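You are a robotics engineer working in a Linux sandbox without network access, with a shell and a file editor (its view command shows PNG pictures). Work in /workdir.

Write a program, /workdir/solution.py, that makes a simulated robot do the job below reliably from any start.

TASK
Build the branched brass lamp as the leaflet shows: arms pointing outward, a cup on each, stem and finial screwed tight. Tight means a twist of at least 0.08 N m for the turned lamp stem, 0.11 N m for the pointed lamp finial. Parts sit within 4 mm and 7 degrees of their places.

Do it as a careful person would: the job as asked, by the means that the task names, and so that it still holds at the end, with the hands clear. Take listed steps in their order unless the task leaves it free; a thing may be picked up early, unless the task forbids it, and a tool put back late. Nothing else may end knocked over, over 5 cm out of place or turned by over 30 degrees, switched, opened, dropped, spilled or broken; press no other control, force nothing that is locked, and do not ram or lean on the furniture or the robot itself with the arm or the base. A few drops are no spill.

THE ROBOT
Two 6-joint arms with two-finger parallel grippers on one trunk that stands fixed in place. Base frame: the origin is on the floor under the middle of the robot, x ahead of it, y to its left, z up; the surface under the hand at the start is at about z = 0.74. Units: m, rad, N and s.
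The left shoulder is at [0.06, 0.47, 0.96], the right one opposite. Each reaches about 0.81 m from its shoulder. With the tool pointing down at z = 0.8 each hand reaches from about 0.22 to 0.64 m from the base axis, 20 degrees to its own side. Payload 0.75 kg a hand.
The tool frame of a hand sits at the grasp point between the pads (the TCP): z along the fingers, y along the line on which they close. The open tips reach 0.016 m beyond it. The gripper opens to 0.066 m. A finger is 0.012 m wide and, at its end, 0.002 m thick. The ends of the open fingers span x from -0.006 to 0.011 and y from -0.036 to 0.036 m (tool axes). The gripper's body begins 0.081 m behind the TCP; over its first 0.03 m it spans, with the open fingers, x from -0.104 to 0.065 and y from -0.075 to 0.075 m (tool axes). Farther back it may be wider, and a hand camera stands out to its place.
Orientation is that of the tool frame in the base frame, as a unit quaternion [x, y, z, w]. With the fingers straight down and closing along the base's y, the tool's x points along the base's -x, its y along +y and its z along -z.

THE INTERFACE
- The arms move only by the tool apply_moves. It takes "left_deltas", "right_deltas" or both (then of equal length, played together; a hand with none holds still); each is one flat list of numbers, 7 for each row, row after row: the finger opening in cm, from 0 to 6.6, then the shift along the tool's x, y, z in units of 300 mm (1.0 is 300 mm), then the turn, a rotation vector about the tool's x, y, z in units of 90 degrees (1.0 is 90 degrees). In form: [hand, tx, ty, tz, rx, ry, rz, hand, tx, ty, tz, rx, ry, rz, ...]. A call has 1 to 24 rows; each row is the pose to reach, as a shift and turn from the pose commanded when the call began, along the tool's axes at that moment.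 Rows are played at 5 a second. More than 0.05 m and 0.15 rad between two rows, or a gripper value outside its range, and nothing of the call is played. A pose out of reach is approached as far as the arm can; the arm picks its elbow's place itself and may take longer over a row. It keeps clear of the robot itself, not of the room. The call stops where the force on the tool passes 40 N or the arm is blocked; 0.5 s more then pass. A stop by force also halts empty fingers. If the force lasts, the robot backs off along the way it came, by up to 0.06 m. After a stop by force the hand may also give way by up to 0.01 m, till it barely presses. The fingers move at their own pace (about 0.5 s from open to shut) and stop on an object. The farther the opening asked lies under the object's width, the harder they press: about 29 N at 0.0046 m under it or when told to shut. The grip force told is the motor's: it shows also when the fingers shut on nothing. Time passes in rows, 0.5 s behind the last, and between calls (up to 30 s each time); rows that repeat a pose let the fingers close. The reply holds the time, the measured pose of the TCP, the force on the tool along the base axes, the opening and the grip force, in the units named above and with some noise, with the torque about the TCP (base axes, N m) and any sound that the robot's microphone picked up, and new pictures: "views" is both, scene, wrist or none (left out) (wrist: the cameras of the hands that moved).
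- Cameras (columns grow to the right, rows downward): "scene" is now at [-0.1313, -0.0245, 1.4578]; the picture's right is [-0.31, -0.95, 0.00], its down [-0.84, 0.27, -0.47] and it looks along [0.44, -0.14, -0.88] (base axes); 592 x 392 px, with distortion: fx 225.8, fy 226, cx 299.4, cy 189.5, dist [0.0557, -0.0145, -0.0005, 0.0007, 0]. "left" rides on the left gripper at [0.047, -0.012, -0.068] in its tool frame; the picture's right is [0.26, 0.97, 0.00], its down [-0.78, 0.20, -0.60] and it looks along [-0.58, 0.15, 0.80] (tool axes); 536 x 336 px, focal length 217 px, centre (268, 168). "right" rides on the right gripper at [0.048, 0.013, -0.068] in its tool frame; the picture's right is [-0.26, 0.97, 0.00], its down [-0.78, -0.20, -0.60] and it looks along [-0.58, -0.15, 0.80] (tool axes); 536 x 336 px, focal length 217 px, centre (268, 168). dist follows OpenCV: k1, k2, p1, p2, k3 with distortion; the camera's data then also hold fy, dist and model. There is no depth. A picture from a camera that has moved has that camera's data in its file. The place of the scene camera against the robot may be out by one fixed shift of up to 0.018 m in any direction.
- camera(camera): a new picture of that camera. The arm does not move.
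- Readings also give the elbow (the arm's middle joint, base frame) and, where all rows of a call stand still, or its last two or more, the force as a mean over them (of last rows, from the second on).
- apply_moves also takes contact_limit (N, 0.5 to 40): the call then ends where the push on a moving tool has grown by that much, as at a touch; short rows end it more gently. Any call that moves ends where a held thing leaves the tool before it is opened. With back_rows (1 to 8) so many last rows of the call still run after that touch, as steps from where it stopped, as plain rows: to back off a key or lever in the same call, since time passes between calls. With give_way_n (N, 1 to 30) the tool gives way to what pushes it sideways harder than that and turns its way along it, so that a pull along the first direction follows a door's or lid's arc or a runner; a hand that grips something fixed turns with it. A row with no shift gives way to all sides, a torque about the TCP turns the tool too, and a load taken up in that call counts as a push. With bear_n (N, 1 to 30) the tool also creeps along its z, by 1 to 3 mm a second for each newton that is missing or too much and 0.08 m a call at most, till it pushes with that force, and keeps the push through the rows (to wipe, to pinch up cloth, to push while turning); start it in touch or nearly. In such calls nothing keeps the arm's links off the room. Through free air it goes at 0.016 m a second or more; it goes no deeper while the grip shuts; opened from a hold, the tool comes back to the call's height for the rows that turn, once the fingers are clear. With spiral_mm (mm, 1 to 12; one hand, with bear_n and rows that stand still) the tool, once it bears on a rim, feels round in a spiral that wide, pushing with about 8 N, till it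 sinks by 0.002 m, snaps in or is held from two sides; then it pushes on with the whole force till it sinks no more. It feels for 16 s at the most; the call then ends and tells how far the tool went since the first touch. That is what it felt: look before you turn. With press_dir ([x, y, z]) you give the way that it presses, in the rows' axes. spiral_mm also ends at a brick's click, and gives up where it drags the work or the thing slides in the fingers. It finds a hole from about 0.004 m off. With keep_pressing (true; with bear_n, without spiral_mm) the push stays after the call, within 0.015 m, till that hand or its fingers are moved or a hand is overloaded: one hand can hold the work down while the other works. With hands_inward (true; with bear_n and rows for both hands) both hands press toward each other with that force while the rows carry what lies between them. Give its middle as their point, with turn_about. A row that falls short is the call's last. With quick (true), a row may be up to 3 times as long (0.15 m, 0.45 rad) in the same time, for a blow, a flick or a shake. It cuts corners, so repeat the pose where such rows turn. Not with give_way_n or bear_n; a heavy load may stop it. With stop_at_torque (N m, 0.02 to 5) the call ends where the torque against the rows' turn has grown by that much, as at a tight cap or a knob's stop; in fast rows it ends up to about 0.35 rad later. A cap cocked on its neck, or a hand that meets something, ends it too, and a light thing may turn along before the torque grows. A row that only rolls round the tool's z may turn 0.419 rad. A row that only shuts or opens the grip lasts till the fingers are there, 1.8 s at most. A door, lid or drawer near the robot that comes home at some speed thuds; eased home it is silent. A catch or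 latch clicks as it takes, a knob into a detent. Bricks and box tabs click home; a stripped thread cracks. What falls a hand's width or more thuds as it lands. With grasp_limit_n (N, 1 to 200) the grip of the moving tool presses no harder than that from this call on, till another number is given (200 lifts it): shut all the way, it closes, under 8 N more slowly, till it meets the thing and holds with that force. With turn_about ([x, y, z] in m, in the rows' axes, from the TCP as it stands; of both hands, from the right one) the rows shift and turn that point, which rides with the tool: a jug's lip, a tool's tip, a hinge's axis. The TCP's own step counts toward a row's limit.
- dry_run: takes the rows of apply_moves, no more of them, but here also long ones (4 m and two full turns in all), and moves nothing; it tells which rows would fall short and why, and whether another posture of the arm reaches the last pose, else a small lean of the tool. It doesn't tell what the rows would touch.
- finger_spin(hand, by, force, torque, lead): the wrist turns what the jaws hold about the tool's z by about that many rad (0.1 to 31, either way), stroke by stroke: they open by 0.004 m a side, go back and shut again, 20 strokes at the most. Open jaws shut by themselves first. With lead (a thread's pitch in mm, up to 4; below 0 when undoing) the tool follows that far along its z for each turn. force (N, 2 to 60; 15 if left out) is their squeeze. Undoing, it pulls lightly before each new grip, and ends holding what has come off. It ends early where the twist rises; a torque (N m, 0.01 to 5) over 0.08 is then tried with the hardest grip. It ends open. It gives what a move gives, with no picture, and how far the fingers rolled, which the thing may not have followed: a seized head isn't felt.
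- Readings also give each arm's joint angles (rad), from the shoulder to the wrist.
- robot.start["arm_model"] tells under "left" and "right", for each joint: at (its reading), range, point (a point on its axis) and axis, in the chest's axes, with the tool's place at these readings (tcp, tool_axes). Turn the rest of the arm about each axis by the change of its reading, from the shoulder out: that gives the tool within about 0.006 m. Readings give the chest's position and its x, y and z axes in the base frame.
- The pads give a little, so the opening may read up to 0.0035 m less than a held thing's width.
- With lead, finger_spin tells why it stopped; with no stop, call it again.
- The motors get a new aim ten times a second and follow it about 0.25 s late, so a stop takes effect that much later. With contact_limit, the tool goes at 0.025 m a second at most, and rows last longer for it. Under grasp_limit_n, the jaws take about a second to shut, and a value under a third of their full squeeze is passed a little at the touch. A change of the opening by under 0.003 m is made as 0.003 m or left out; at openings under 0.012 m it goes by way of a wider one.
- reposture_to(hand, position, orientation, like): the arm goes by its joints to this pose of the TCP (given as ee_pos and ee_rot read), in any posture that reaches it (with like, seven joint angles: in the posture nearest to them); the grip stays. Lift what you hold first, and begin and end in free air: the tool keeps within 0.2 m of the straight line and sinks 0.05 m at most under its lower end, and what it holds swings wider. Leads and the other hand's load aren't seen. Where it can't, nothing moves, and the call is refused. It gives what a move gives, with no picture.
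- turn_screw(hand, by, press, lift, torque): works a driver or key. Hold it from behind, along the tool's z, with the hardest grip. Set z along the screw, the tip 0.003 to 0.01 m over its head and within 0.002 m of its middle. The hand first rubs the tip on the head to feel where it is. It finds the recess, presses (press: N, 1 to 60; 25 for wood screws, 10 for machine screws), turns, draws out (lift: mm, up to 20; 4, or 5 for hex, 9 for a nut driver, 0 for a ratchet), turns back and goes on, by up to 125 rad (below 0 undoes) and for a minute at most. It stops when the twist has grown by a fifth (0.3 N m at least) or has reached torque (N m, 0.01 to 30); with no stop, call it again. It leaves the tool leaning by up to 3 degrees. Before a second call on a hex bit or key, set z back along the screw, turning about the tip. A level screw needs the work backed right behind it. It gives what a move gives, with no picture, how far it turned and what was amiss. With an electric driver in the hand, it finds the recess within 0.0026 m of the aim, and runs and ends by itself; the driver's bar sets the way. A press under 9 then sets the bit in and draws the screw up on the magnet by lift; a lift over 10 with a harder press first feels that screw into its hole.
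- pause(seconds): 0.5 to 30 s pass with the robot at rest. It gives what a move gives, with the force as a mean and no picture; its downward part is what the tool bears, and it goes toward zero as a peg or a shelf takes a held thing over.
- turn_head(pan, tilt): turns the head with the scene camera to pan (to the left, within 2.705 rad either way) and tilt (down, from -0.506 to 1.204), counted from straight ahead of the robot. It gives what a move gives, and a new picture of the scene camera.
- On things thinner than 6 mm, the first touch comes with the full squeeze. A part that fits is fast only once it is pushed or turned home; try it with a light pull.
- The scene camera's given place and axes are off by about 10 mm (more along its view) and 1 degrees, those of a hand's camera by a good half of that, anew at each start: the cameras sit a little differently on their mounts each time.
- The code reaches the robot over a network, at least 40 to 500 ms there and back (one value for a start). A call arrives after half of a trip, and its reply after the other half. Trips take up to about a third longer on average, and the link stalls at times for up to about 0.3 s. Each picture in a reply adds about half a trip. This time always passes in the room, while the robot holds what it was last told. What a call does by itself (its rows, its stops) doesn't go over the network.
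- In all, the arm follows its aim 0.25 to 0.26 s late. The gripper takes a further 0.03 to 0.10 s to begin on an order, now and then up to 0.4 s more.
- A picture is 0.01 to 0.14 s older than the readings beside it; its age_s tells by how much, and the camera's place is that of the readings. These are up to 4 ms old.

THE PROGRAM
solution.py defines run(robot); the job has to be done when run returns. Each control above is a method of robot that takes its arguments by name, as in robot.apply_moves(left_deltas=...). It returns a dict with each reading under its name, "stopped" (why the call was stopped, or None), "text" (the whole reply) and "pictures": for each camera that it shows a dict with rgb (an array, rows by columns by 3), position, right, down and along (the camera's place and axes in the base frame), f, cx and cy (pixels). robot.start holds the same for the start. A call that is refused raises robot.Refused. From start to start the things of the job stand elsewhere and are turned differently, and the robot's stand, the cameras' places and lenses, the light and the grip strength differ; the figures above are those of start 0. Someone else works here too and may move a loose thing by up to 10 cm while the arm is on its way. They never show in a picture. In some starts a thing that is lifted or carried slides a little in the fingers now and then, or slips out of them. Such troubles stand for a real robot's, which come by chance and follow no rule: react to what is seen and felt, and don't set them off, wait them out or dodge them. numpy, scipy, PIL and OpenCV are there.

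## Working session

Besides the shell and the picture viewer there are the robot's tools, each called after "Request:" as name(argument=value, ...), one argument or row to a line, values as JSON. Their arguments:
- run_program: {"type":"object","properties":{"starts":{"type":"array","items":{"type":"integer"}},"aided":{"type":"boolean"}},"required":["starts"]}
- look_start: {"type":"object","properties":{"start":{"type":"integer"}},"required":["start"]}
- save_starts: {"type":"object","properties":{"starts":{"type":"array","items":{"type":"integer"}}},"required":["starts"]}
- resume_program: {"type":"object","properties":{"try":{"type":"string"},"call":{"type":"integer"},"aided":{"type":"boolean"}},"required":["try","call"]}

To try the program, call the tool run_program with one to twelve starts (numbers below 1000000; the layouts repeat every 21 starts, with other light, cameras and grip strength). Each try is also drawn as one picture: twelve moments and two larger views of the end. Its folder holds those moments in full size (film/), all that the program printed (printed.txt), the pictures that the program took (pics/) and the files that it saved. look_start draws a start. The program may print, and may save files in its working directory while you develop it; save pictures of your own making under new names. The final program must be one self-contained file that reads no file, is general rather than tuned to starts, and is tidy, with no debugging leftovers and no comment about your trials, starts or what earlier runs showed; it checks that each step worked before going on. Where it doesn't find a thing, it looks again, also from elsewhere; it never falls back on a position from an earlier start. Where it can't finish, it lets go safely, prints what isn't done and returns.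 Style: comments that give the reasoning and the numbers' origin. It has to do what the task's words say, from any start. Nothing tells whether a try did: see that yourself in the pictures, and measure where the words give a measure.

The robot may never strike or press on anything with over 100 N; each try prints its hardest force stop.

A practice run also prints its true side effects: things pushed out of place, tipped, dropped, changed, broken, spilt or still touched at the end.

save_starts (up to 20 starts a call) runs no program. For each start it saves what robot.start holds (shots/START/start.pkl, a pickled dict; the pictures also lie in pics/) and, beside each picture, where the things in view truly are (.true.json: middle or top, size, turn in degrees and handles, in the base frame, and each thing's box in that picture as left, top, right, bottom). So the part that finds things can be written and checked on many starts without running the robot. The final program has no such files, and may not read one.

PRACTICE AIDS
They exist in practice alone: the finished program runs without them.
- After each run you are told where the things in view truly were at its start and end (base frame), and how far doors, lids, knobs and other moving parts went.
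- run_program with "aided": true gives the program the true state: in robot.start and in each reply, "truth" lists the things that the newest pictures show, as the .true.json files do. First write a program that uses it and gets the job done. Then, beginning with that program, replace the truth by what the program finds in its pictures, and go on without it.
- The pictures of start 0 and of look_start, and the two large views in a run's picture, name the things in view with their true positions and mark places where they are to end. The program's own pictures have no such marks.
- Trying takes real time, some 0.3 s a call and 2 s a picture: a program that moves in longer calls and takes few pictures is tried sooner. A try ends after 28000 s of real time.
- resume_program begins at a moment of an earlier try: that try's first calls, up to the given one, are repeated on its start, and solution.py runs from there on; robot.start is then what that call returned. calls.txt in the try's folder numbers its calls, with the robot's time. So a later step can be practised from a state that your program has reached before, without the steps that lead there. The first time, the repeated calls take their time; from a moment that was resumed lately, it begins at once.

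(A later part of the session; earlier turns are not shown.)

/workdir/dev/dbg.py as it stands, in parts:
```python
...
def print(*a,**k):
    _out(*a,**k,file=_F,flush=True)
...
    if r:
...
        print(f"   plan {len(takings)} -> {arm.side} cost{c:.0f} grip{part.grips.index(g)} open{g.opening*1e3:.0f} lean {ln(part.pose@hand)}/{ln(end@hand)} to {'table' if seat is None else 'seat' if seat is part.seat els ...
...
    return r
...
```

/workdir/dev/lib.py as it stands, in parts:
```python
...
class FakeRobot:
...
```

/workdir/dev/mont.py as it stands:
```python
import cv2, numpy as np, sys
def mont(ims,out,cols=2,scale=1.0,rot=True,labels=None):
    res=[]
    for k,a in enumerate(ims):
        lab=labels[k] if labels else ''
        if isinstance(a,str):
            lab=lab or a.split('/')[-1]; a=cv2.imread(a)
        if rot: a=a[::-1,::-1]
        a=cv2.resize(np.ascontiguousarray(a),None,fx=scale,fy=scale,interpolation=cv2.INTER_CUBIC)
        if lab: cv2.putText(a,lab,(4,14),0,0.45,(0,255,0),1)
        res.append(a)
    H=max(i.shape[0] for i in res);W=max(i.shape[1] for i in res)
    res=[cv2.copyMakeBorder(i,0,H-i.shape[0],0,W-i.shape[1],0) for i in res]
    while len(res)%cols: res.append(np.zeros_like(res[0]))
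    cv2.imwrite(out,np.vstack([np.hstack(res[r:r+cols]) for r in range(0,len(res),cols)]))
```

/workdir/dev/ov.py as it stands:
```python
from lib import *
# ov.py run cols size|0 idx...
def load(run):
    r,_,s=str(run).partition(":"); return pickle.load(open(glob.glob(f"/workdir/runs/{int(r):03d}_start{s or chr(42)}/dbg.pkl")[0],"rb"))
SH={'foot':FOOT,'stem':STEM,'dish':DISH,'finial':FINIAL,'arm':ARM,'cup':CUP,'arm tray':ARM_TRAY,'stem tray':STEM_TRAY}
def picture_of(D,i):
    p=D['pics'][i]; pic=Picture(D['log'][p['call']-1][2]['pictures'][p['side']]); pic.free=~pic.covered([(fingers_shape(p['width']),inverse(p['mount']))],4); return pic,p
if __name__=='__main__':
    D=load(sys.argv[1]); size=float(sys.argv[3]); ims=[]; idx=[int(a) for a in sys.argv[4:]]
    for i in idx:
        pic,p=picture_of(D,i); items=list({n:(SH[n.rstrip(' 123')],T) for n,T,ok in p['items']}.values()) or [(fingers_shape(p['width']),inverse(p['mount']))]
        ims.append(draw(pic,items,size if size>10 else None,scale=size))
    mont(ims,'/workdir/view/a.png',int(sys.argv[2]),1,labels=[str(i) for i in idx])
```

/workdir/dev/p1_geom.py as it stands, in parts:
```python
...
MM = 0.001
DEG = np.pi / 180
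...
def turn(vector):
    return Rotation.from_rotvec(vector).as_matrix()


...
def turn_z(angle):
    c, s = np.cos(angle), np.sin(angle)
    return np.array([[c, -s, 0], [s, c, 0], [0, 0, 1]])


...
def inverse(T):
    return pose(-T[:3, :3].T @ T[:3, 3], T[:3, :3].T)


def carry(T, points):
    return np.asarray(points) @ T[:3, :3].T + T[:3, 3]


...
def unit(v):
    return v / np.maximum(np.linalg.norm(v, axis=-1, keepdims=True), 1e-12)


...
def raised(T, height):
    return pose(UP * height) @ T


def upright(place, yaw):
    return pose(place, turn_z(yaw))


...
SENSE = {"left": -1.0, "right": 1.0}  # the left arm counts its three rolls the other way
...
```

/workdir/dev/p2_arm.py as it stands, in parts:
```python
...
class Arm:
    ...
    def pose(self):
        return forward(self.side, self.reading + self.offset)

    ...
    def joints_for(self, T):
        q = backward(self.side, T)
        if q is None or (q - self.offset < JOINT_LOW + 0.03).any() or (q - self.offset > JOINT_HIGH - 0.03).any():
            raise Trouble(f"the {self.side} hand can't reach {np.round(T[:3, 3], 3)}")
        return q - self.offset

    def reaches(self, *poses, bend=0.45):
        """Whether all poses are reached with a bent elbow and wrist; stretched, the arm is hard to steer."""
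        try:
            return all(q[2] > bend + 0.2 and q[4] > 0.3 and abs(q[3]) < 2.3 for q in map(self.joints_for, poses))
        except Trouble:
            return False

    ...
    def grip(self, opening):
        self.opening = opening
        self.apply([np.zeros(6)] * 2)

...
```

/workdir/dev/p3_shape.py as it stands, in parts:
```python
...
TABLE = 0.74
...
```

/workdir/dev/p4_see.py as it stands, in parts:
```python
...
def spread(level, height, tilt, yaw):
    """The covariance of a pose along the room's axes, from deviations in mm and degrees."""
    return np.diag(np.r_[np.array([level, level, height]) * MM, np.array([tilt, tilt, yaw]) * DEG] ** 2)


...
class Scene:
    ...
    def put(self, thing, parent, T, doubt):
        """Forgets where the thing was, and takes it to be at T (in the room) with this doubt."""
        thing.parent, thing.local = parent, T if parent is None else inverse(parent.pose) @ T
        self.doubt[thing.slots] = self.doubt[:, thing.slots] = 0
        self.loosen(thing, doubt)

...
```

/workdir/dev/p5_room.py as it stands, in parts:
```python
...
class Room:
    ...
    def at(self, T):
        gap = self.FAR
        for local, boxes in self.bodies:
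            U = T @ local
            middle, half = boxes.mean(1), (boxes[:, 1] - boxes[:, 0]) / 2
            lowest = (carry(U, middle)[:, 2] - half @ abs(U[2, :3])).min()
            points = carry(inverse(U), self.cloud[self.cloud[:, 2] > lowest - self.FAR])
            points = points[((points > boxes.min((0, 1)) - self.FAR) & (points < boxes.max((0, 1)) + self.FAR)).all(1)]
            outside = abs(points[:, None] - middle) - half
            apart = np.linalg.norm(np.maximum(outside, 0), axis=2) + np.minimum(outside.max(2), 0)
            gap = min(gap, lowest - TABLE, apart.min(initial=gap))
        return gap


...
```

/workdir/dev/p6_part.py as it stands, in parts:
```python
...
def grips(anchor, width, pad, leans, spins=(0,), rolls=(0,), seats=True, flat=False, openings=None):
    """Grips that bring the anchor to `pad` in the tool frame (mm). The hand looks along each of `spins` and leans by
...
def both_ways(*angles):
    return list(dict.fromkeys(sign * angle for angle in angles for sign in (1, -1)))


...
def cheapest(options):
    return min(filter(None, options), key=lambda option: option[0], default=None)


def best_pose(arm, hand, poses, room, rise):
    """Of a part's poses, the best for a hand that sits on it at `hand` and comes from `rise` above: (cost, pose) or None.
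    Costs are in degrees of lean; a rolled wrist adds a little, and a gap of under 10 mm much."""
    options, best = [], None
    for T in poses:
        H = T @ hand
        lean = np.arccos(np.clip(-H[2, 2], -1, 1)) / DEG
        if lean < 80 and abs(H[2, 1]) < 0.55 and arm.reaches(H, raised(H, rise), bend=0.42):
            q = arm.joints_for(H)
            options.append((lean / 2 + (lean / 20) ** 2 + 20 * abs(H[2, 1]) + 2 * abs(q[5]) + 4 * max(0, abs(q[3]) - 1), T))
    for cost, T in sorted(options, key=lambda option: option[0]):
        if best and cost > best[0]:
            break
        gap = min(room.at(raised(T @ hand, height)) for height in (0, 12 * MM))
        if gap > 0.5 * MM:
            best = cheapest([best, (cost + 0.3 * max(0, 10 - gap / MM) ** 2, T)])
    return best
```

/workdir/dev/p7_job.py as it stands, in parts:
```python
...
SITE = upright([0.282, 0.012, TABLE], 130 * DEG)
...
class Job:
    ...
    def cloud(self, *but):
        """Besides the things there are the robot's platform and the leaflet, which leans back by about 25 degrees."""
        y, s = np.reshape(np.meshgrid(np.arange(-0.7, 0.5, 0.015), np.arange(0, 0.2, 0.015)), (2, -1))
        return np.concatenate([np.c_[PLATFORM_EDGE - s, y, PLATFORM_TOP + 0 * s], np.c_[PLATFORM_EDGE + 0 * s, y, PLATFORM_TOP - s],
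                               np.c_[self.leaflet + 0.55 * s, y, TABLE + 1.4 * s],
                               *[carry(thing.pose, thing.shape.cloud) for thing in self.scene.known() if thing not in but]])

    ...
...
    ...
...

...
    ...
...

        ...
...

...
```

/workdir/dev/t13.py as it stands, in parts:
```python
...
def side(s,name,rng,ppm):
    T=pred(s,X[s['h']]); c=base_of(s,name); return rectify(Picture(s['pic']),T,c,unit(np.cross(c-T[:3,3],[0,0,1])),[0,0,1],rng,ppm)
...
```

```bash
            if self.scene.check(arm, picture, thing, least * (thing.shape.tint == "brass")):
                return True
        return False

    def view(self, arm, target, distance, yaw):
        """Looks along yaw, with the target in the middle of the picture's half that the fingers leave free."""
        room = self.room(arm)
        for distance in distance + np.arange(0, 0.16, 0.03):
            for lean in np.array([10, 20, 30, 40]) * DEG:
                T = hand_pose([0, 0, 0], yaw + SENSE[arm.side] * 15 * DEG, lean)  # the cameras squint outward by 15 degrees
                T[:3, 3] = target - carry(T @ arm.mount, distance * unit(np.array([0, -0.33, 1])))
                if arm.reaches(T):
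                    break
            if room.at(drawn_in(arm, T)) > 22 * MM:
                break
        self.travel(arm, drawn_in(arm, T))

    def hunt(self, arm, picture, thing, near):
        """Seeks the foot or a tray within 0.22 m. Trays lie within 48 degrees of straight; the foot is the same every 120."""
        xs, ys = (c + np.arange(-0.22, 0.221, 10 * MM) for c in near[:2])
        yaws = np.arange(-48, 49, 8) * DEG
        if thing is self.foot:
            yaws = yaw_of(thing.pose if thing.known else SITE) + np.arange(-60, 60, 15) * DEG
        poses = np.tile([upright(UP * TABLE, yaw) for yaw in yaws], (len(xs) * len(ys), 1, 1, 1))
        poses[:, :, :2, 3] = np.reshape(np.meshgrid(xs, ys), (2, -1)).T[:, None]
        return self.scene.hunt(arm, picture, thing, poses.reshape(-1, 4, 4))

    def find(self, arm, thing, near=None):
        """Looks for the foot or a tray from one side after another."""
        near = thing.place if near is None else near
        outward = bearing(near - SHOULDER[arm.side])
        for yaw, more in ((outward / 3, 0), (outward, 0.03), (0, 0.1), (outward + 0.7, 0), (outward - 0.7, 0), (outward, 0.12)):
            self.view(arm, np.r_[near[:2], TABLE], 0.24 + thing.shape.radius + more, yaw)
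            picture = self.scene.picture(arm)
            if thing.known and self.scene.check(arm, picture, thing) or self.hunt(arm, picture, thing, near):
                return
        raise Trouble(f"the {thing.name} can't be found")

    def lose(self, part):
        """Notes that the part isn't where it was thought to be; nor then is what it carried."""
        for each in [each for each in reversed(self.parts) if each is part or each.rides_on(part)]:
            each.last = each.pose
            each.parent = each.local = None
            if each in self.done:
                self.done.remove(each)

    def search(self, part):
        """Looks for a lost part round where it was last known, then all over the table, nearest places first."""
        near = np.r_[part.last[:2, 3], TABLE]
        places = [np.array([x, y, TABLE]) for x in (0.3, 0.52) for y in np.arange(-0.5, 0.4, 0.21)]
        for middle in [near, *sorted(places, key=lambda place: np.linalg.norm(place - near))]:
            arm = self.nearest_arm(middle)
            self.take_turn(arm)
            views = [self.take_stock(arm, middle, 0.25, aside) for aside in (-0.8, 0, 0.8)]
            # It may as well have stayed put, or have fallen onto its seat or back into its place in the tray.
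            guesses = [part.last, part.goal, raised(part.goal, 0.7 * part.caught), part.slot[0].pose @ part.slot[1]]
            guesses = [*guesses, *strewn_poses(views, part.shape, middle, 6)]
            fits = [[view.fit(part.shape, T) for view in views] for T in guesses]
            merits = [sum(fit.match * fit.count for fit in three) / (sum(fit.count for fit in three) + 30) for three in fits]
            for k in np.argsort(merits)[::-1][:2]:
                view, fit = max(zip(views, fits[k]), key=lambda pair: pair[1].match * pair[1].count)
                if merits[k] > 0.4 and self.confirm(arm, part, inverse(view.back) @ fit.T):
                    return
        raise Trouble(f"the {part.name} can't be found")

    def take_stock(self, arm, middle, distance, aside):
        """A view of the middle, turned `aside` from the hand's own side, with the known things near there checked."""
        self.view(arm, middle, distance, bearing(middle - SHOULDER[arm.side]) + aside)
        picture = self.scene.picture(arm)
        for thing in self.scene.known():
            apart = np.linalg.norm((thing.place - middle)[:2])
            if apart < 0.2 and not self.scene.check(arm, picture, thing) and thing not in self.parts and apart < 0.12:
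                self.hunt(arm, picture, thing, thing.place)
        return View(picture, arm.pose @ arm.mount, self.scene.around(arm))

    def confirm(self, arm, part, T):
        """Whether closer pictures from two sides show the part at T."""
        middle = carry(T, part.shape.middle)
        if any(other.shape is part.shape and np.linalg.norm(carry(other.pose, other.shape.middle) - middle) < 8 * MM
               for other in self.scene.known()):
            return False
        under = next((tray for tray in self.trays if (abs(carry(inverse(tray.pose), middle)) < tray.shape.high)[:2].all()), None)
        self.scene.put(part, part.base if np.linalg.norm((T - part.goal)[:2, 3]) < 8 * MM else under, T, spread(3, 3, 5, 5))
        seen = 0
        for aside in (0.6, -0.6, 0):
            self.view(arm, middle, 0.17, bearing(middle - SHOULDER[arm.side]) + aside)
            seen += self.sees(arm, part)
            if seen == 2:
                return True
        part.parent = part.local = None
        return False

    def survey(self, tray):
        """The fingers show how the camera sits, and the foot, seen from three sides, shows the arm's errors.
        The hand's tray lies about 0.22 m beside the foot."""
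        arm = self.trays[tray]
        self.take_turn(arm)
        self.park(arm)
        self.scene.picture(arm, calibrate=True)
        self.find(arm, self.foot, None if self.foot.known else np.array([0.48, -0.1, TABLE]))
        outward = bearing(self.foot.place - SHOULDER[arm.side])
        for yaw, distance in ((outward - SENSE[arm.side] * 0.7, 0.27), (outward, 0.23)):
            self.view(arm, self.foot.place + 30 * MM * UP, distance, yaw)
            if not self.look(arm, self.foot):
                self.find(arm, self.foot)
        self.find(arm, tray, self.foot.place + [0.02, -SENSE[arm.side] * 0.22, 0])
        packed = [part for part in self.parts if part.slot[0] is tray]
        for part in packed:
            self.scene.put(part, tray, tray.pose @ part.slot[1], spread(2, 0.5, 1, 2))
        self.view(arm, tray.place, 0.27, SENSE[arm.side] * 30 * DEG)
        if len(self.look(arm, tray, *packed)) < 2:
            raise Trouble(f"the {tray.name} doesn't look the same from nearer")
        self.homes[tray] = tray.pose
        self.leaflet = 20 * MM + max(carry(home, each.shape.cloud)[:, 0].max() for each, home in self.homes.items())
        return True

    # -- planning -------------------------------------------------------------

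    def takings(self, part, T, ways):
        """Those of the ways (cost, arm, grip) by which the part can be taken at T: (cost, arm, grip, the hand on the part)."""
        cloud, found = np.r_[self.cloud(part), carry(T, part.shape.cloud)], []
        for cost, arm, grip in ways:
            best = best_pose(arm, grip.hand, part.turns(T), Room(cloud, grip.opening), LIFT + 15 * MM)
            if best:
                found.append((cost + best[0] + 3 * (grip.opening < OPEN), arm, grip, inverse(T) @ best[1] @ grip.hand))
        return found

    def ways(self, part):
        return [(0, arm, grip) for arm in self.arms if self.held_by(arm) in (None, part) for grip in part.grips]

    def endings(self, part, takings, goal, rise):
        """Those of the takings that can bring the part to the goal: (cost, arm, grip, hand, the part's pose there)."""
        cloud, found = self.cloud(*[thing for thing in self.scene.things if thing is part or thing.rides_on(part)]), []
        for cost, arm, grip, hand in takings:
            best = best_pose(arm, hand, part.turns(goal), Room(cloud, grip.opening), rise)
            if best:
                found.append((cost + best[0], arm, grip, hand, best[1]))
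        return found

    def free_seats(self, part):
        """The part's own seat first. An arm can also be set upright in another's socket, and taken from there."""
        return [part.seat] + [other.seat for other in self.branches if part in self.branches and other is not part and not any(
            each.known and np.linalg.norm(each.place - (self.foot.pose @ other.seat)[:3, 3]) < 15 * MM for each in self.branches)]

    def plan(self, part, takings):
        """The best of the takings, as an ending with the seat that it leads to. Where none reaches a seat, the part is laid
        on the table (seat None), so that another grip, or the other hand, can take it on from there."""
        def to_seat(takings, seat):
            return self.endings(part, [each for each in takings if each[2].seats], part.base.pose @ seat, part.entry + 12 * MM)

        for seat in self.free_seats(part) if part.misses < 2 else ():
            best = cheapest(to_seat(takings, seat))
            if best:
                return *best, seat
        onward = [ending[:3] for seat in self.free_seats(part)
                  for ending in to_seat([(*way, way[2].hand) for way in self.ways(part)], seat)]
        options, best = [], None
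        for T in self.resting_poses(part) if takings else ():
            # An upturned cup gets no farther than onto its side in one move; nor need a part that is only to be put down.
            then = cheapest(self.takings(part, T, onward))
            options.append((then[0] if then else 500, T))
        for cost, T in sorted(options, key=lambda option: option[0]):
            if best and cost > best[0] - 20:
                break
            best = cheapest([best, *self.endings(part, [(cost + each[0], *each[1:]) for each in takings], T, 25 * MM)])
        return best and (*best, None)

    def resting_poses(self, part):
        """Poses on free spots of the table, in each way that the part can rest."""
        cloud = self.cloud(part)[:, :2]
        spots = [(x, y) for x in (0.29, 0.4) for y in both_ways(0, 0.15, 0.23, 0.32)
                 if np.linalg.norm(cloud - (x, y), axis=1).min() > part.shape.radius + 8 * MM]
        for rest in part.rests:
            lowest = (part.shape.cloud @ rest[2]).min()
            T = pose(np.r_[-rest[:2] @ part.shape.middle, -lowest], rest)
            for yaw in range(0, 360, 30) if rest[2, 2] < 0.9 else [0]:
                yield from (upright([*spot, TABLE], yaw * DEG) @ T for spot in spots)

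    # -- taking hold ----------------------------------------------------------

    def grasp(self, arm, thing, grip, hand):
        """Closes the fingers on a thing, looking at it from ever closer."""
        self.take_turn(arm)
        self.travel(arm, drawn_in(arm, raised(thing.pose @ hand, 55 * MM)))
        self.scene.loosen(thing, spread(1.5, 0.5, 0.5, 2) if thing in self.parts else standing(1.5, 2))
        self.expect(arm, thing)
        arm.opening = grip.opening
        self.close_on(arm, thing, grip, lambda: thing.pose @ hand)

    def expect(self, arm, thing):
        """Makes sure that the thing is still there; if not, the hand backs off and it is looked for."""
        if self.sees(arm, thing):
            return
        self.rise(arm, 50 * MM)
        arm.grip(OPEN)
        if thing in self.parts:
            under = thing.parent
            while under in self.parts:
                under = under.parent
            if under:
                self.find(arm, under)
            self.lose(thing)
        else:
            self.find(arm, thing)
        raise Trouble(f"the {thing.name} wasn't where it was expected")

    def close_on(self, arm, thing, grip, aim):
        for _ in range(3):
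            arm.settle(aim())
            self.expect(arm, thing)
            miss = abs(untwist(inverse(aim()) @ arm.pose))
            if miss[1] < 1 * MM and miss[:3].max() < 2 * MM and miss[3:].max() < 1.5 * DEG:
                break
        thing.grip = grip
        arm.grip(0)
        # The pads give, so the opening reads up to 3.5 mm less than the width.
        if not max(1.5 * MM, grip.width - 5 * MM) < arm.width < grip.width + 2.5 * MM:
            raise Trouble(f"the fingers closed to {arm.width / MM:.1f} mm on the {thing.name}")

    def let_go(self, arm, opening):
        arm.grip(opening)
        self.rise(arm, 45 * MM)
        if opening < OPEN:
            arm.grip(OPEN)

    # -- moving the foot and the trays ----------------------------------------

    def slide(self, thing, goal):
        """Takes the foot or a tray along the table, and looks where it has got to. Tells whether a hand could."""
        best = cheapest(self.endings(thing, self.takings(thing, thing.pose, self.ways(thing)), goal, 12 * MM))
        if not best:
            return False
        _, arm, grip, hand, _ = best
        self.grasp(arm, thing, grip, hand)
        hand, route = inverse(thing.pose) @ arm.pose, [goal]
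        try:
            if thing is self.foot:
                # It weighs about 10 N. The hand bears what it may, so that it slides lightly: out from between
                # the trays first, then along in front of them.
                arm.load = PAYLOAD
                route.insert(0, upright([goal[0, 3] - 8 * MM, thing.place[1], TABLE], yaw_of(thing.pose)))
                arm.move(arm.pose, arm.pose)
            arm.move(*[T @ hand for T in route], step=8 * MM)
            arm.move(goal @ hand)  # friction makes the soft arm lag; a second move makes up for most of that
            if arm.load:
                arm.load = 0
                arm.move(goal @ hand)
        finally:
            arm.load, now = 0, arm.pose @ inverse(hand)
            self.scene.put(thing, None, upright([*now[:2, 3], TABLE], yaw_of(now)), standing(6, 7))
        self.let_go(arm, grip.opening)
        self.find(arm, thing)
        return True

    def place_foot(self):
        """Brings the foot to the site. Once the stem is on it, tightening may have turned it by 15 degrees or so."""
        built = self.stem.parent is self.foot
        if not built and off(self.foot.pose, SITE)[1] > FOOT.period / 2:
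            turned_by = wrap(yaw_of(self.foot.pose) - yaw_of(SITE), FOOT.period)
            self.scene.put(self.foot, None, upright(self.foot.place, yaw_of(SITE) + turned_by), standing(3, 3))
        distance, turned_by = off(self.foot.pose, SITE)
        if distance < (20 if built else 9) * MM and turned_by < (40 if built else 15) * DEG:
            return True
        if built:
            self.foot.grips = LAMP_GRIPS if self.stem in self.done else []
        if not self.slide(self.foot, SITE) and not built:
            raise Trouble("no hand can take the foot")
        return built and off(self.foot.pose, SITE)[0] == distance

    def in_reach(self, tray_pose, margin):
        """Whether the left hand could lift the arms out with the tray at this pose, and `margin` farther off."""
        away = pose(unit((tray_pose[:3, 3] - SHOULDER["left"]) * [1, 1, 0]) * margin)
        return all(self.left.reaches(raised(away @ tray_pose @ part.slot[1] @ part.grips[0].hand, LIFT + 17 * MM))
                   for part in self.branches)

    def fetch_tray(self):
        """An arm goes best into its socket from an upright hand. Where that doesn't reach, the tray is drawn nearer."""
        if self.in_reach(self.arm_tray.pose, 0):
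            return True
        x, y = self.arm_tray.place[:2]
        goals = (upright([max(min(x, 0.47), x - 0.25 * by), y + by, TABLE], 3 * DEG) for by in np.arange(0.02, 0.35, 0.01))
        goal = next((T for T in goals if self.in_reach(T, 12 * MM)), None)
        if goal is None or not self.slide(self.arm_tray, goal):
            raise Trouble("the arms can't be brought within reach")

    def draw_nearer(self, tray):
        """Brings a tray 60 mm toward a place beside the lamp that its hand reaches well."""
        way = np.array([0.41, -SENSE[self.trays[tray].side] * 0.3, TABLE]) - tray.place
        return np.linalg.norm(way) > 30 * MM and self.slide(tray, pose(unit(way) * 60 * MM) @ tray.pose)

    def return_tray(self, tray):
        """Puts a tray back; it stops 12 mm to the outside and beyond, to keep clear of the lamp's foot."""
        home = self.homes[tray]
        distance, turned_by = off(tray.pose, home)
        if distance < 32 * MM and turned_by < 18 * DEG:
            return True
        if not self.slide(tray, pose([np.clip(0.505 - home[0, 3], 0, 0.012), -SENSE[self.trays[tray].side] * 0.012, 0]) @ home):
            raise Trouble(f"no hand can put the {tray.name} back")

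    # -- putting parts together -----------------------------------------------

    def pick(self, part):
        """Takes the part up, unless its tray has to come nearer first."""
        plan = self.plan(part, self.takings(part, part.pose, self.ways(part)))
        if not plan:
            if part.parent in self.trays and self.draw_nearer(part.parent):
                return
            self.lose(part)
            raise Trouble(f"no hand can take the {part.name} as it lies")
        arm, grip, hand = plan[1:4]
        self.grasp(arm, part, grip, hand)
        # The pads centre the part between them, and square one that has flat sides.
        local = inverse(arm.pose) @ part.pose
        if grip.flat:
            local = pose(axes=turn(np.cross(local[:3, 1], [0, np.sign(local[1, 1]), 0]))) @ local
        local[1, 3] -= carry(local, grip.anchor)[1]
        self.scene.put(part, arm, arm.pose @ local, spread(0, 0, 0, 0))
        self.loosen_held(part, 1.5, 3, 0.25, 0.4 if grip.flat else 2.5)
        arm.move(raised(arm.pose, LIFT), step=5 * MM)
        self.look_at_held(part)

    def loosen_held(self, part, slide, swing, aside, skew):
        """A held part slides along the pads and swings about the line on which they close (mm, degrees);
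        it can hardly move aside or askew."""
        doubt = np.diag(np.r_[np.array([slide, aside, slide]) * MM, np.array([skew, swing, skew]) * DEG] ** 2)
        lever = adjoint(pose(carry(part.parent.pose, [0, 0, 10 * MM]) - part.place, part.parent.pose[:3, :3]))
        self.scene.loosen(part, lever @ doubt @ lever.T)

    def look_at_held(self, part, *others):
        """A held part may slide at any time, so its pose in the hand is found afresh in each picture.
        Gives those of the others that the picture shows too."""
        arm = part.parent
        picture = self.scene.picture(arm)
        if arm.width < 2 * MM:
            raise Trouble(f"the {part.name} has slipped out of the fingers")
        skew = 0.05 if part.grip.flat else 0.3
        for doubt, least in (((0.5, 1.5, 0.03, skew), 0.7), ((4, 9, 0.3, 5 * skew), 0.7), ((8, 20, 0.5, 10 * skew), 0)):
            self.loosen_held(part, *doubt)
            if self.scene.check(arm, picture, part, least):
                return [thing for thing in others if self.scene.check(arm, picture, thing)]
        part.misses += 1
        raise Trouble(f"the {part.name} isn't seen in the hand")

    def deliver(self, part):
        """Brings the held part where its grip allows, lets go and looks where it has come to rest."""
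        arm = part.parent
        self.take_turn(arm)
        plan = self.plan(part, [(0, arm, part.grip, inverse(part.local))])
        if not plan:
            raise Trouble(f"there is no place for the {part.name} as it is held")
        end, seat = plan[4:]
        if seat is None:
            self.travel(arm, drawn_in(arm, raised(end @ inverse(part.local), 25 * MM)))
            arm.settle(raised(end @ inverse(part.local), 1 * MM), within=3 * MM, tries=2)
            self.scene.put(part, None, part.pose, spread(3, 2, 4, 4))
        else:
            part.target = seat
            self.insert(part, inverse(part.goal) @ end)
            # Let go, a part that has no thread drops the rest of the way.
            self.scene.put(part, part.base, part.pose if part.tight else raised(part.pose, -part.astray[2]), spread(1.5, 3, 2, 3))
        part.target, part.misses = part.seat, 0
        self.let_go(arm, part.grip.opening)
        self.expect(arm, part)

    def insert(self, part, spin):
        """Lines the held part up over its seat, turned by `spin`, and lowers it."""
        def over(height):
            return raised(part.goal @ spin, height) @ inverse(part.local)

        # The held part hides its seat, so the lamp is first looked at from beside, if it can be on the camera's side.
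        arm, high = part.parent, over(part.entry + 30 * MM)
        aside, room = high[:3, 1] * SENSE[arm.side] * (part.shape.radius + 20 * MM), self.room(arm)
        stands = [drawn_in(arm, pose(shift) @ high) for shift in (aside, -aside, UP * 20 * MM)]
        self.travel(arm, next((T for T in stands if room.at(T) > 8 * MM), stands[-1]))
        if self.foot not in self.look_at_held(part, *self.lamp()):
            self.find(arm, self.foot)
            if off(self.foot.pose, SITE)[0] > 20 * MM:
                raise Trouble("the lamp has been moved")
        self.travel(arm, drawn_in(arm, over(part.entry + 15 * MM)))
        self.look_at_held(part, *self.lamp())
        for k in range(7):
            # Should the pictures be a little wrong, later tries aim at points round the middle.
            aim = 0.8 * MM * heading((k + part.misses) * 135 * DEG) * (k > 1)
            for _ in range(3):
                arm.settle(pose(aim) @ over(part.entry + 3 * MM), rise=9 * MM, within=0.7 * MM, tries=3)
                self.look_at_held(part, *self.lamp())
                if np.hypot(*(part.astray - aim)[:2]) < 0.9 * MM and part.askew < 1.8 * DEG:
                    break
            if self.lower(part, part.caught, 1.7 * MM, aim):
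                self.lower(part, 2.5 * MM, 4 * MM, 0)
                return
            arm.move(raised(arm.pose, 8 * MM), step=3 * MM)
        part.misses += 1
        raise Trouble(f"the {part.name} doesn't go onto its seat")

    def lower(self, part, height, step, aim):
        """Lowers the held part to a height over its seat, and tells whether it got there. Friction alone reads up to 4 N
        and holds the hand back by up to 4 mm; more of either, or a part that swings in the fingers, means that it is blocked."""
        arm, meant, askew = part.parent, part.astray[2], part.askew
        free = np.clip(arm.push, 0, 4)
        while part.astray[2] > height:
            arm.creep(np.r_[0.7 * (aim - part.astray)[:2], -step])
            self.look_at_held(part, *self.lamp())
            meant = min(meant - step, part.astray[2])
            if arm.push > free + 6 or part.astray[2] > meant + 6 * MM or part.askew > askew + 3 * DEG:
                break
        return part.astray[2] <= height

    def screw(self, part):
        """Turns the part in strokes of nearly a whole turn, each from a fresh, centred grip."""
        def wound_back():
            T = hand_pose(carry(part.pose, grip.hand[:3, 3]), 0)
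            return T @ pose(axes=turn_z(-2.8 - SENSE[arm.side] * arm.joints_for(T)[5]))

        grip = part.grips[0]
        arm = self.right if self.right.reaches(raised(part.pose @ grip.hand, 15 * MM), bend=0.3) else self.left
        self.take_turn(arm)
        self.travel(arm, drawn_in(arm, raised(wound_back(), 30 * MM)))
        for _ in range(12):
            self.close_on(arm, part, grip, wound_back)
            start = arm.reading[5]
            tight = arm.roll(5.3, 0.225, THREAD_PITCH, stop_at_torque=0.15) and self.tighten(arm, part)
            turned_by = abs(arm.reading[5] - start)
            arm.grip(OPEN)
            arm.roll(-turned_by, 0.4)
            self.scene.loosen(part, spread(0.3, 1, 0.5, 0))
            self.scene.loosen(self.foot, standing(1, 5 if tight else 1))
            self.expect(arm, part)
            if tight:
                self.rise(arm, 45 * MM)
                if not part.seated():
                    raise Trouble(f"the {part.name} is stiff {part.astray[2] / MM:.1f} mm over its seat")
                return
        raise Trouble(f"the {part.name} doesn't get tight")

    def twist_felt(self, arm):
        return self.link.call("pause", seconds=0.5)[arm.side + "_wrist_torque"][2]

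    def tighten(self, arm, part):
        """Turns on in small steps. The twist rises slowly to a hard stop, where the foot turns along at about
        0.3 N m, which keeps the thread from being overdone. The wrist's own friction is about 0.05 N m."""
        beyond = 0
        while SENSE[arm.side] * arm.reading[5] < 2.92:
            arm.roll(0.045, 0.03)
            felt = self.twist_felt(arm) - 0.05
            beyond += felt > part.tight + 0.07
            if beyond >= 6 or felt > part.tight + 0.18:
                return True
        return False

    def mount(self, part):
        """Does what comes next for this part, as things now stand. Tells whether it is fitted."""
        if part.base in self.parts and part.base not in self.done:
            self.mount(part.base)
        elif not part.known:
            self.search(part)
        elif part.seated(part.entry + 2 * MM if part.tight else 3 * MM):
            if part.tight:
                self.screw(part)
            self.done.append(part)
        elif self.place_foot():
            if part.parent not in self.arms:
                self.pick(part)
            if part.parent in self.arms:
                self.deliver(part)
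        return part in self.done

    def review(self):
        """Looks the lamp over from both sides. A part that no picture shows in its seat counts as not fitted."""
        unsure = list(self.done)
        for arm in (self.right, self.left):
            for aside in (0.7, -0.7) if unsure else ():
                self.take_turn(arm)
                self.view(arm, self.foot.place + 0.11 * UP, 0.2, bearing(self.foot.place - SHOULDER[arm.side]) + aside)
                for part in unsure:
                    self.scene.loosen(part, spread(1, 1.5, 1.5, 1.5))
                seen = self.look(arm, self.foot, *self.done)
                unsure = [part for part in unsure if not (part in seen and part.seated())]
        for part in unsure:
            if part.known:
                self.lose(part)
        return True

    # -- the whole job --------------------------------------------------------

    def recover(self):
        """After trouble: a hand that has lost its part, or gripped amiss, lets go; then it backs off upward."""
        self.scene.unsettle()
        for arm in self.arms:
            part = self.held_by(arm)
            if part:
                part.target = part.seat
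                if arm.width > 2 * MM:
                    self.rise(arm, 20 * MM)
                    continue
                self.lose(part)
            if arm.opening < OPEN or self.room(arm).at(arm.pose) < 15 * MM:
                self.let_go(arm, min(OPEN, arm.width + 12 * MM))

    def persist(self, step, *arguments, rounds=16):
        """Repeats a step until it tells that its aim is reached."""
        trouble = None
        for _ in range(rounds):
            try:
                if trouble:
                    self.recover()
                trouble = None
                if step(*arguments):
                    return
            except Trouble as new:
                trouble = new
                print("Trouble:", trouble)
        raise trouble or Trouble("the work doesn't get on")

    def build(self):
        for tray in self.trays:
            self.persist(self.survey, tray, rounds=4)
        self.persist(self.fetch_tray, rounds=8)
        self.persist(self.place_foot, rounds=8)
        for _ in range(3):
            for part in self.parts:
                if part not in self.done:
                    self.persist(self.mount, part)
            for tray in self.trays:
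                self.persist(self.return_tray, tray, rounds=8)
            self.persist(self.review, rounds=3)
            if len(self.done) == len(self.parts):
                return
        raise Trouble("the lamp doesn't look finished")

    def withdraw(self):
        """Lays down what a hand still holds, and parks both hands."""
        for arm in self.arms:
            part = self.held_by(arm)
            if part:
                part.misses = 2
                self.deliver(part)
            self.park(arm)
        return True

    def run(self):
        try:
            self.build()
        except Trouble as trouble:
            print(f"Given up, because {trouble}.")
        try:
            self.persist(self.withdraw, rounds=4)
        except Trouble as trouble:
            print(f"The hands aren't clear, because {trouble}.")
        missing = [part.name for part in self.parts if part not in self.done]
        print("Not fitted: " + ", ".join(missing) if missing else "The lamp is built.")


def run(robot):
    Job(robot).run()
EOF
rm p6_job.py; sed -i 's/p6_job.py/p6_part.py p7_job.py/' mk.sh; grep -n "p6\|p5" lib.py
python3 - <<'EOF'
def sub(f,a,b):
    s=open(f).read(); assert a in s,(f,a); open(f,'w').write(s.replace(a,b,1))
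sub('p5_room.py','def __init__(self, cloud, width, held=None, local=None):','def __init__(self, cloud, width, held=None):')
sub('p5_room.py','self.bodies.append((local, np.array([[held.low, held.high]])))','self.bodies.append((held.local, np.array([[held.shape.low, held.shape.high]])))')
f='dbg.py'
sub(f,"def check(s,arm,p,t):\n    T=s.expected(arm,t)[0]; ok=_check(s,arm,p,t)","def check(s,arm,p,t,*a):\n    T=s.expected(arm,t)[0]; ok=_check(s,arm,p,t,*a)")
sub(f,"('survey','shift','pick','insert','screw','find','inspect','press','recover','review','lower')","('survey','slide','pick','insert','screw','find','search','confirm','deliver','recover','review','lower')")
sub(f,"t.base.local is not None","t.base.known")
sub(f,"def print(*a,**k): _out(*a,**k,file=_F,flush=True)","""def print(*a,**k):
    _out(*a,**k,file=_F,flush=True)
    if str(a[0]).startswith(('Trouble','Given','The ','Not fitted')): _out(f'#{len(LOG)}',' '.join(map(str,a))[:130])""")
sub(f,"def run(robot):","""_plan=Job.plan
def plan(s,part,takings):
    t=time.process_time(); r=_plan(s,part,takings)
    if r:
        c,arm,g,hand,end,seat=r; ln=lambda H:round(np.arccos(-H[2,2])/DEG)
        print(f"   plan {len(takings)} -> {arm.side} cost{c:.0f} grip{part.grips.index(g)} open{g.opening*1e3:.0f} lean {ln(part.pose@hand)}/{ln(end@hand)} to {'table' if seat is None else 'seat' if seat is part.seat else 'spare'} {end[:3,3]*1e3} tilt{np.arccos(np.clip(end[2,2],-1,1))/DEG:.0f} cpu{time.process_time()-t:.1f}")
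    else: print('   plan none of',len(takings))
    return r
Job.plan=plan
def run(robot):""")
EOF
sh mk.sh dbg.py; cat lib.py | head -20
```

```text
3:exec(''.join(open(f'/workdir/dev/{p}.py').read() for p in('p1_geom','p2_arm','p3_shape','p4_see','p5_room','p6_job')))
import pickle,sys,time,glob,json
from mont import mont
exec(''.join(open(f'/workdir/dev/{p}.py').read() for p in('p1_geom','p2_arm','p3_shape','p4_see','p5_room','p6_job')))
np.set_printoptions(precision=2,suppress=True,linewidth=170)
def draw(picture,items,size=None,pad=12,mask=True,scale=1.0):
    im=np.clip(picture.soft[...,::-1],0,255).astype(np.uint8); uv=[];col=[]
    for k,(shape,T) in enumerate(items):
        o=Outline(picture,shape,T,[it for j,it in enumerate(items) if j!=k]); uv.append(o.pixels); col+=[(255,255,0) if r else (255,0,128) for r in o.rim]
    uv=np.concatenate(uv); lo=np.zeros(2,int)
    if mask: im[(cv2.dilate(picture.free.astype(np.uint8),np.ones((3,3)))>0)&~picture.free]=(0,255,0)
    if size and len(uv):
        lo=np.maximum(uv.min(0).astype(int)-pad,0); hi=uv.max(0).astype(int)+pad; im=im[lo[1]:hi[1],lo[0]:hi[0]]; scale=size/max(im.shape[:2])
    im=cv2.resize(np.ascontiguousarray(im),None,fx=scale,fy=scale,interpolation=cv2.INTER_CUBIC)
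    for p,c in zip(uv,col):
        q=np.rint((p-lo+0.5)*scale-0.5).astype(int); cv2.circle(im,(q[0],q[1]),1 if scale>1.3 else 0,c,-1)
    return im
def grid(xs,ys,yaws,rest):
    x,y,a=[g.ravel() for g in np.meshgrid(xs,ys,yaws)]
    T=np.tile(np.eye(4),(len(x),1,1)); T[:,0,3],T[:,1,3]=x,y; T[:,0,0]=T[:,1,1]=np.cos(a); T[:,1,0]=np.sin(a); T[:,0,1]=-np.sin(a)
    return T@rest
```

```bash
cd /workdir/dev; sed -i "s/'p6_job'/'p6_part','p7_job'/" lib.py; sed -n 20,40p lib.py; cat > t3.py <<'EOF'
from ov import *
D=load('29:4'); rng=np.random.default_rng(int(sys.argv[3]) if len(sys.argv)>3 else 0)
def setup(name):
    j=Job(FakeRobot(D['start'])); S=j.scene; z=spread(0,0,0,0)
    S.put(j.foot,None,SITE@upright([0,0,0],-10*DEG*(name!='stem')),z)
    S.put(j.arm_tray,None,upright([.47,.22,TABLE],3*DEG),z); S.put(j.stem_tray,None,upright([rng.uniform(.485,.54),rng.uniform(-.42,-.23),TABLE],rng.normal()*.1),z)
    j.leaflet=.67; on=True
    for p in j.parts:
        if p.name==name: part=p; on=False; continue
        if on: S.put(p,p.base,p.goal,z); j.done.append(p)
        else: S.put(p,p.slot[0],p.slot[0].pose@p.slot[1],z)
    return j,part
name=sys.argv[1]; ok=0; N=int(sys.argv[2])
for it in range(N):
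    j,part=setup(name); cloud=j.cloud(part); tray=part.slot[0]
    from scipy.spatial import cKDTree; tree=cKDTree(cloud)
    while True:
        a=(tray.pose@part.slot[1])[:2,3]; f=rng.random()**2; xy=a+(SITE[:2,3]-a)*f+rng.normal(size=2)*.04
        R={'arm':turn([rng.choice([-1,1])*84*DEG,0,0]),'cup':turn([0,rng.choice([0,63,63,180])*DEG,0]),'dish':np.eye(3)}.get(name.rstrip(' 123'),turn([0,90*DEG,0]))
        R=turn_z(rng.uniform(0,7))@R; T=pose(np.r_[xy-R[:2]@part.shape.middle,TABLE-(part.shape.cloud@R[2]).min()],R); par=None
        for t in j.trays:
            if (abs(carry(inverse(t.pose),np.r_[xy,0]))<t.shape.high)[:2].all(): T=raised(T,5*MM); par=t
        P=carry(T,part.shape.cloud); P=P[P[:,2]>T[2,3]+(part.shape.cloud@R[2]).min()+3.5*MM]
        if tree.query(P)[0].min()>3*MM and np.hypot(*(xy-SITE[:2,3]))>.085 and xy[0]>.23: break
    j.scene.put(part,par,T,spread(0,0,0,0)); txt=f"{xy*1e3//1} tilt{np.degrees(np.arccos(R[2,2])):.0f} {'tray' if par else ''}:"; t=time.time()
    for k in range(5):
        r=j.plan(part,j.takings(part,part.pose,j.ways(part)))
        if not r:
            if part.parent in j.trays:
                tr=part.parent; way=np.array([0.41,-SENSE[j.trays[tr].side]*0.3,TABLE])-tr.place
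                if np.linalg.norm(way)>.03: j.scene.put(tr,None,pose(unit(way)*.06)@tr.pose,spread(0,0,0,0)); txt+=' draw'; continue
            txt+=' NONE'; break
        c,arm,g,hand,end,seat=r; ln=lambda H:round(np.arccos(-H[2,2])/DEG)
        txt+=f" {arm.side[0]} c{c:.0f} g{part.grips.index(g)} {ln(part.pose@hand)}/{ln(end@hand)}>{'T' if seat is None else 'S' if seat is part.seat else 'spare'}"
        j.scene.put(part,None,end,spread(0,0,0,0))
        if seat is part.seat: ok+=1; break
    print(txt,f'{time.time()-t:.1f}s')
print(name,ok,'of',N)
EOF
(python3 t3.py "arm 3" 14 > /tmp/a.txt 2>&1 & python3 t3.py stem 10 >/tmp/b.txt 2>&1; wait); cat /tmp/a.txt /tmp/b.txt
```

```text
    return T@rest
class FakeRobot:
    def __init__(s,start): s.start=start
/workdir/dev/t3.py:33: RuntimeWarning: invalid value encountered in arccos
  c,arm,g,hand,end,seat=r; ln=lambda H:round(np.arccos(-H[2,2])/DEG)
[368.  95.] tilt84 : l c82 g34 27/57>S 0.3s
Traceback (most recent call last):
  File "/workdir/dev/t3.py", line 34, in <module>
    txt+=f" {arm.side[0]} c{c:.0f} g{part.grips.index(g)} {ln(part.pose@hand)}/{ln(end@hand)}>{'T' if seat is None else 'S' if seat is part.seat else 'spare'}"
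                                                                                ~~^^^^^^^^^^
  File "/workdir/dev/t3.py", line 33, in <lambda>
    c,arm,g,hand,end,seat=r; ln=lambda H:round(np.arccos(-H[2,2])/DEG)
                                         ~~~~~^^^^^^^^^^^^^^^^^^^^^^^^
ValueError: cannot convert float NaN to integer
[ 438. -251.] tilt90 : r c76 g30 30/60>T l c0 g0 0/0>S 27.0s
[ 516. -228.] tilt90 tray: r c78 g29 45/45>T r c0 g0 0/0>S 25.5s
[ 538. -107.] tilt90 : r c514 g34 0/0>T r c73 g20 30/60>T l c0 g0 0/0>S 45.8s
[380. -98.] tilt90 : r c74 g19 45/45>T r c0 g0 0/0>S 24.4s
[ 492. -213.] tilt90 : r c73 g19 45/45>T r c0 g0 0/0>S 28.9s
[380. -72.] tilt90 : r c74 g19 45/45>T r c0 g0 0/0>S 30.3s
[ 382. -146.] tilt90 : r c73 g20 30/60>T l c0 g0 0/0>S 26.6s
[ 308. -100.] tilt90 : r c513 g25 0/0>T r c73 g20 30/60>T l c0 g0 0/0>S 51.1s
[ 398. -137.] tilt90 : r c74 g19 45/45>T r c0 g0 0/0>S 27.1s
[ 463. -242.] tilt90 : r c73 g20 30/60>T l c0 g0 0/0>S 28.8s
stem 10 of 10
```

```bash
cd /workdir/dev; python3 - <<'EOF'
def sub(f,a,b):
    s=open(f).read(); assert a in s,(f,a); open(f,'w').write(s.replace(a,b,1))
f='p7_job.py'
s=open(f).read(); a=s.index('        def to_seat(takings, seat):'); b=s.index('    # -- taking hold')
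s=s[:a]+'''        def to_seat(takings, seat):
            return self.endings(part, takings, part.base.pose @ seat, part.entry + 12 * MM)

        for seat in self.free_seats(part) if part.misses < 2 else ():
            best = cheapest(to_seat([each for each in takings if each[2].seats], seat))
            if best:
                return *best, seat
        # Best is a pose from which the next grip leads to a seat; next best one from which it can set the part upright.
        ways = [(200 * (not grip.seats), arm, grip, grip.hand) for _, arm, grip in self.ways(part)]
        onward, best = [ending[:3] for seat in self.free_seats(part) for ending in to_seat(ways, seat)], None
        for rest in part.rests:
            for first in sorted(filter(None, (cheapest(self.endings(part, takings, T, 25 * MM))
                                              for T in self.resting_poses(part, rest))), key=lambda first: first[0]):
                if not best or first[0] + min((way[0] for way in onward), default=0) < best[0]:
                    then = cheapest(self.takings(part, first[4], onward)) or [500]
                    best = cheapest([best, (first[0] + then[0], *first[1:])])
            if best and best[0] < 200 and part.round:
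                break
        return best and (*best, None)

    def resting_poses(self, part, rest):
        """The part's poses on free spots of the table, turned by `rest` and then by any yaw."""
        cloud = self.cloud(part)[:, :2]
        spots = [(x, y) for x in (0.29, 0.4) for y in both_ways(0, 0.15, 0.23, 0.32)
                 if np.linalg.norm(cloud - (x, y), axis=1).min() > part.shape.radius + 8 * MM]
        T = pose(np.r_[-rest[:2] @ part.shape.middle, -(part.shape.cloud @ rest[2]).min()], rest)
        return [upright([*spot, TABLE], yaw * DEG) @ T for spot in spots for yaw in (range(0, 360, 30) if rest[2, 2] < 0.9 else [0])]

'''+s[b:]
open(f,'w').write(s)
sub('p5_room.py','''            points = carry(inverse(U), self.cloud[''','''            if lowest < TABLE - 3 * MM:
                return lowest - TABLE
            points = carry(inverse(U), self.cloud[''')
sub('p6_part.py','''        lean = np.arccos(np.clip(-H[2, 2], -1, 1)) / DEG
        if lean < 80 and abs(H[2, 1]) < 0.55 and arm.reaches(H, raised(H, rise), bend=0.42):
            q = arm.joints_for(H)
''','''        if H[2, 2] < -0.2 and abs(H[2, 1]) < 0.55 and arm.reaches(H, raised(H, rise), bend=0.42):
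            q, lean = arm.joints_for(H), np.arccos(min(-H[2, 2], 1)) / DEG
''')
sub('t3.py','np.arccos(-H[2,2])','np.arccos(min(1,-H[2,2]))')
sub('dbg.py','np.arccos(-H[2,2])','np.arccos(min(1,-H[2,2]))')
EOF
export OMP_NUM_THREADS=1 OPENBLAS_NUM_THREADS=1; (python3 t3.py "arm 3" 16 > /tmp/a.txt 2>&1 & (python3 t3.py finial 8; python3 t3.py "cup 2" 8) >/tmp/b.txt 2>&1; wait); cat /tmp/a.txt /tmp/b.txt
```

```text
[368.  95.] tilt84 : l c82 g34 27/57>S 0.3s
[349.  79.] tilt84 : l c108 g58 6/0>T r c76 g31 47/43>S 4.2s
[399.  87.] tilt84 : l c116 g51 6/0>T l c78 g30 47/43>S 3.4s
[391.  60.] tilt84 : l c113 g58 6/0>T r c76 g31 47/43>S 2.5s
[387.  71.] tilt84 : l c113 g58 6/0>T r c76 g31 47/43>S 3.1s
[397.  66.] tilt84 : l c112 g51 6/0>T l c78 g30 47/43>S 4.1s
[403.  45.] tilt84 : r c111 g51 6/0>T l c75 g30 47/43>S 5.7s
[349.  86.] tilt84 : l c114 g59 6/0>T l c81 g32 40/50>S 4.2s
[413.  14.] tilt84 : l c112 g51 6/0>T l c78 g30 47/43>S 5.2s
[344.  72.] tilt84 : l c126 g66 21/20>T r c76 g31 47/43>S 3.2s
[295. 119.] tilt84 : l c115 g61 6/0>T l c78 g30 47/43>S 2.9s
[422.  62.] tilt84 : l c114 g51 6/0>T l c78 g30 47/43>S 6.0s
[401.  25.] tilt84 : l c109 g58 6/0>T r c76 g31 47/43>S 5.4s
[370.  71.] tilt84 : r c82 g29 49/35>S 0.3s
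[364.  53.] tilt84 : l c108 g58 6/0>T r c76 g31 47/43>S 7.1s
[382. -30.] tilt84 : l c111 g51 6/0>T l c78 g30 47/43>S 7.3s
arm 3 16 of 16
[ 558. -391.] tilt90 tray: r c74 g19 45/45>T r c0 g0 0/0>S 4.7s
[ 539. -268.] tilt90 tray: r c74 g19 45/45>T r c0 g0 0/0>S 4.1s
[ 523. -223.] tilt90 tray: r c281 g24 0/0>T r c75 g18 45/45>T r c0 g0 0/0>S 14.2s
[ 529. -153.] tilt90 : r c282 g24 0/0>T r c74 g18 45/45>T r c0 g0 0/0>S 13.0s
[ 595. -418.] tilt90 tray: r c280 g24 0/0>T r c74 g18 45/45>T r c0 g0 0/0>S 14.9s
[ 487. -280.] tilt90 : r c299 g24 0/0>T r c74 g18 45/45>T r c0 g0 0/0>S 12.6s
[361. -77.] tilt90 : r c319 g35 15/0>T r c280 g25 0/0>T r c280 g25 0/0>T r c280 g25 0/0>T r c280 g25 0/0>T 54.5s
[ 480. -277.] tilt90 tray: r c76 g20 30/60>T r c0 g0 0/0>S 5.0s
finial 7 of 8
[388. 231.] tilt63 tray: l c39 g7 33/30>S 0.4s
[317. 208.] tilt63 : l c45 g7 33/30>S 0.5s
[382. 234.] tilt63 tray: l c42 g8 33/30>S 0.7s
[429. 221.] tilt63 tray: l c68 g16 35/30>S 0.9s
[428. 203.] tilt63 tray: l c83 g6 46/20>S 0.6s
[304. 191.] tilt180 : NONE 0.9s
[307. 111.] tilt63 : l c56 g20 3/60>T l c0 g0 0/0>S 4.8s
[311. 175.] tilt0 : l c1 g0 0/0>S 1.7s
cup 2 7 of 8
```

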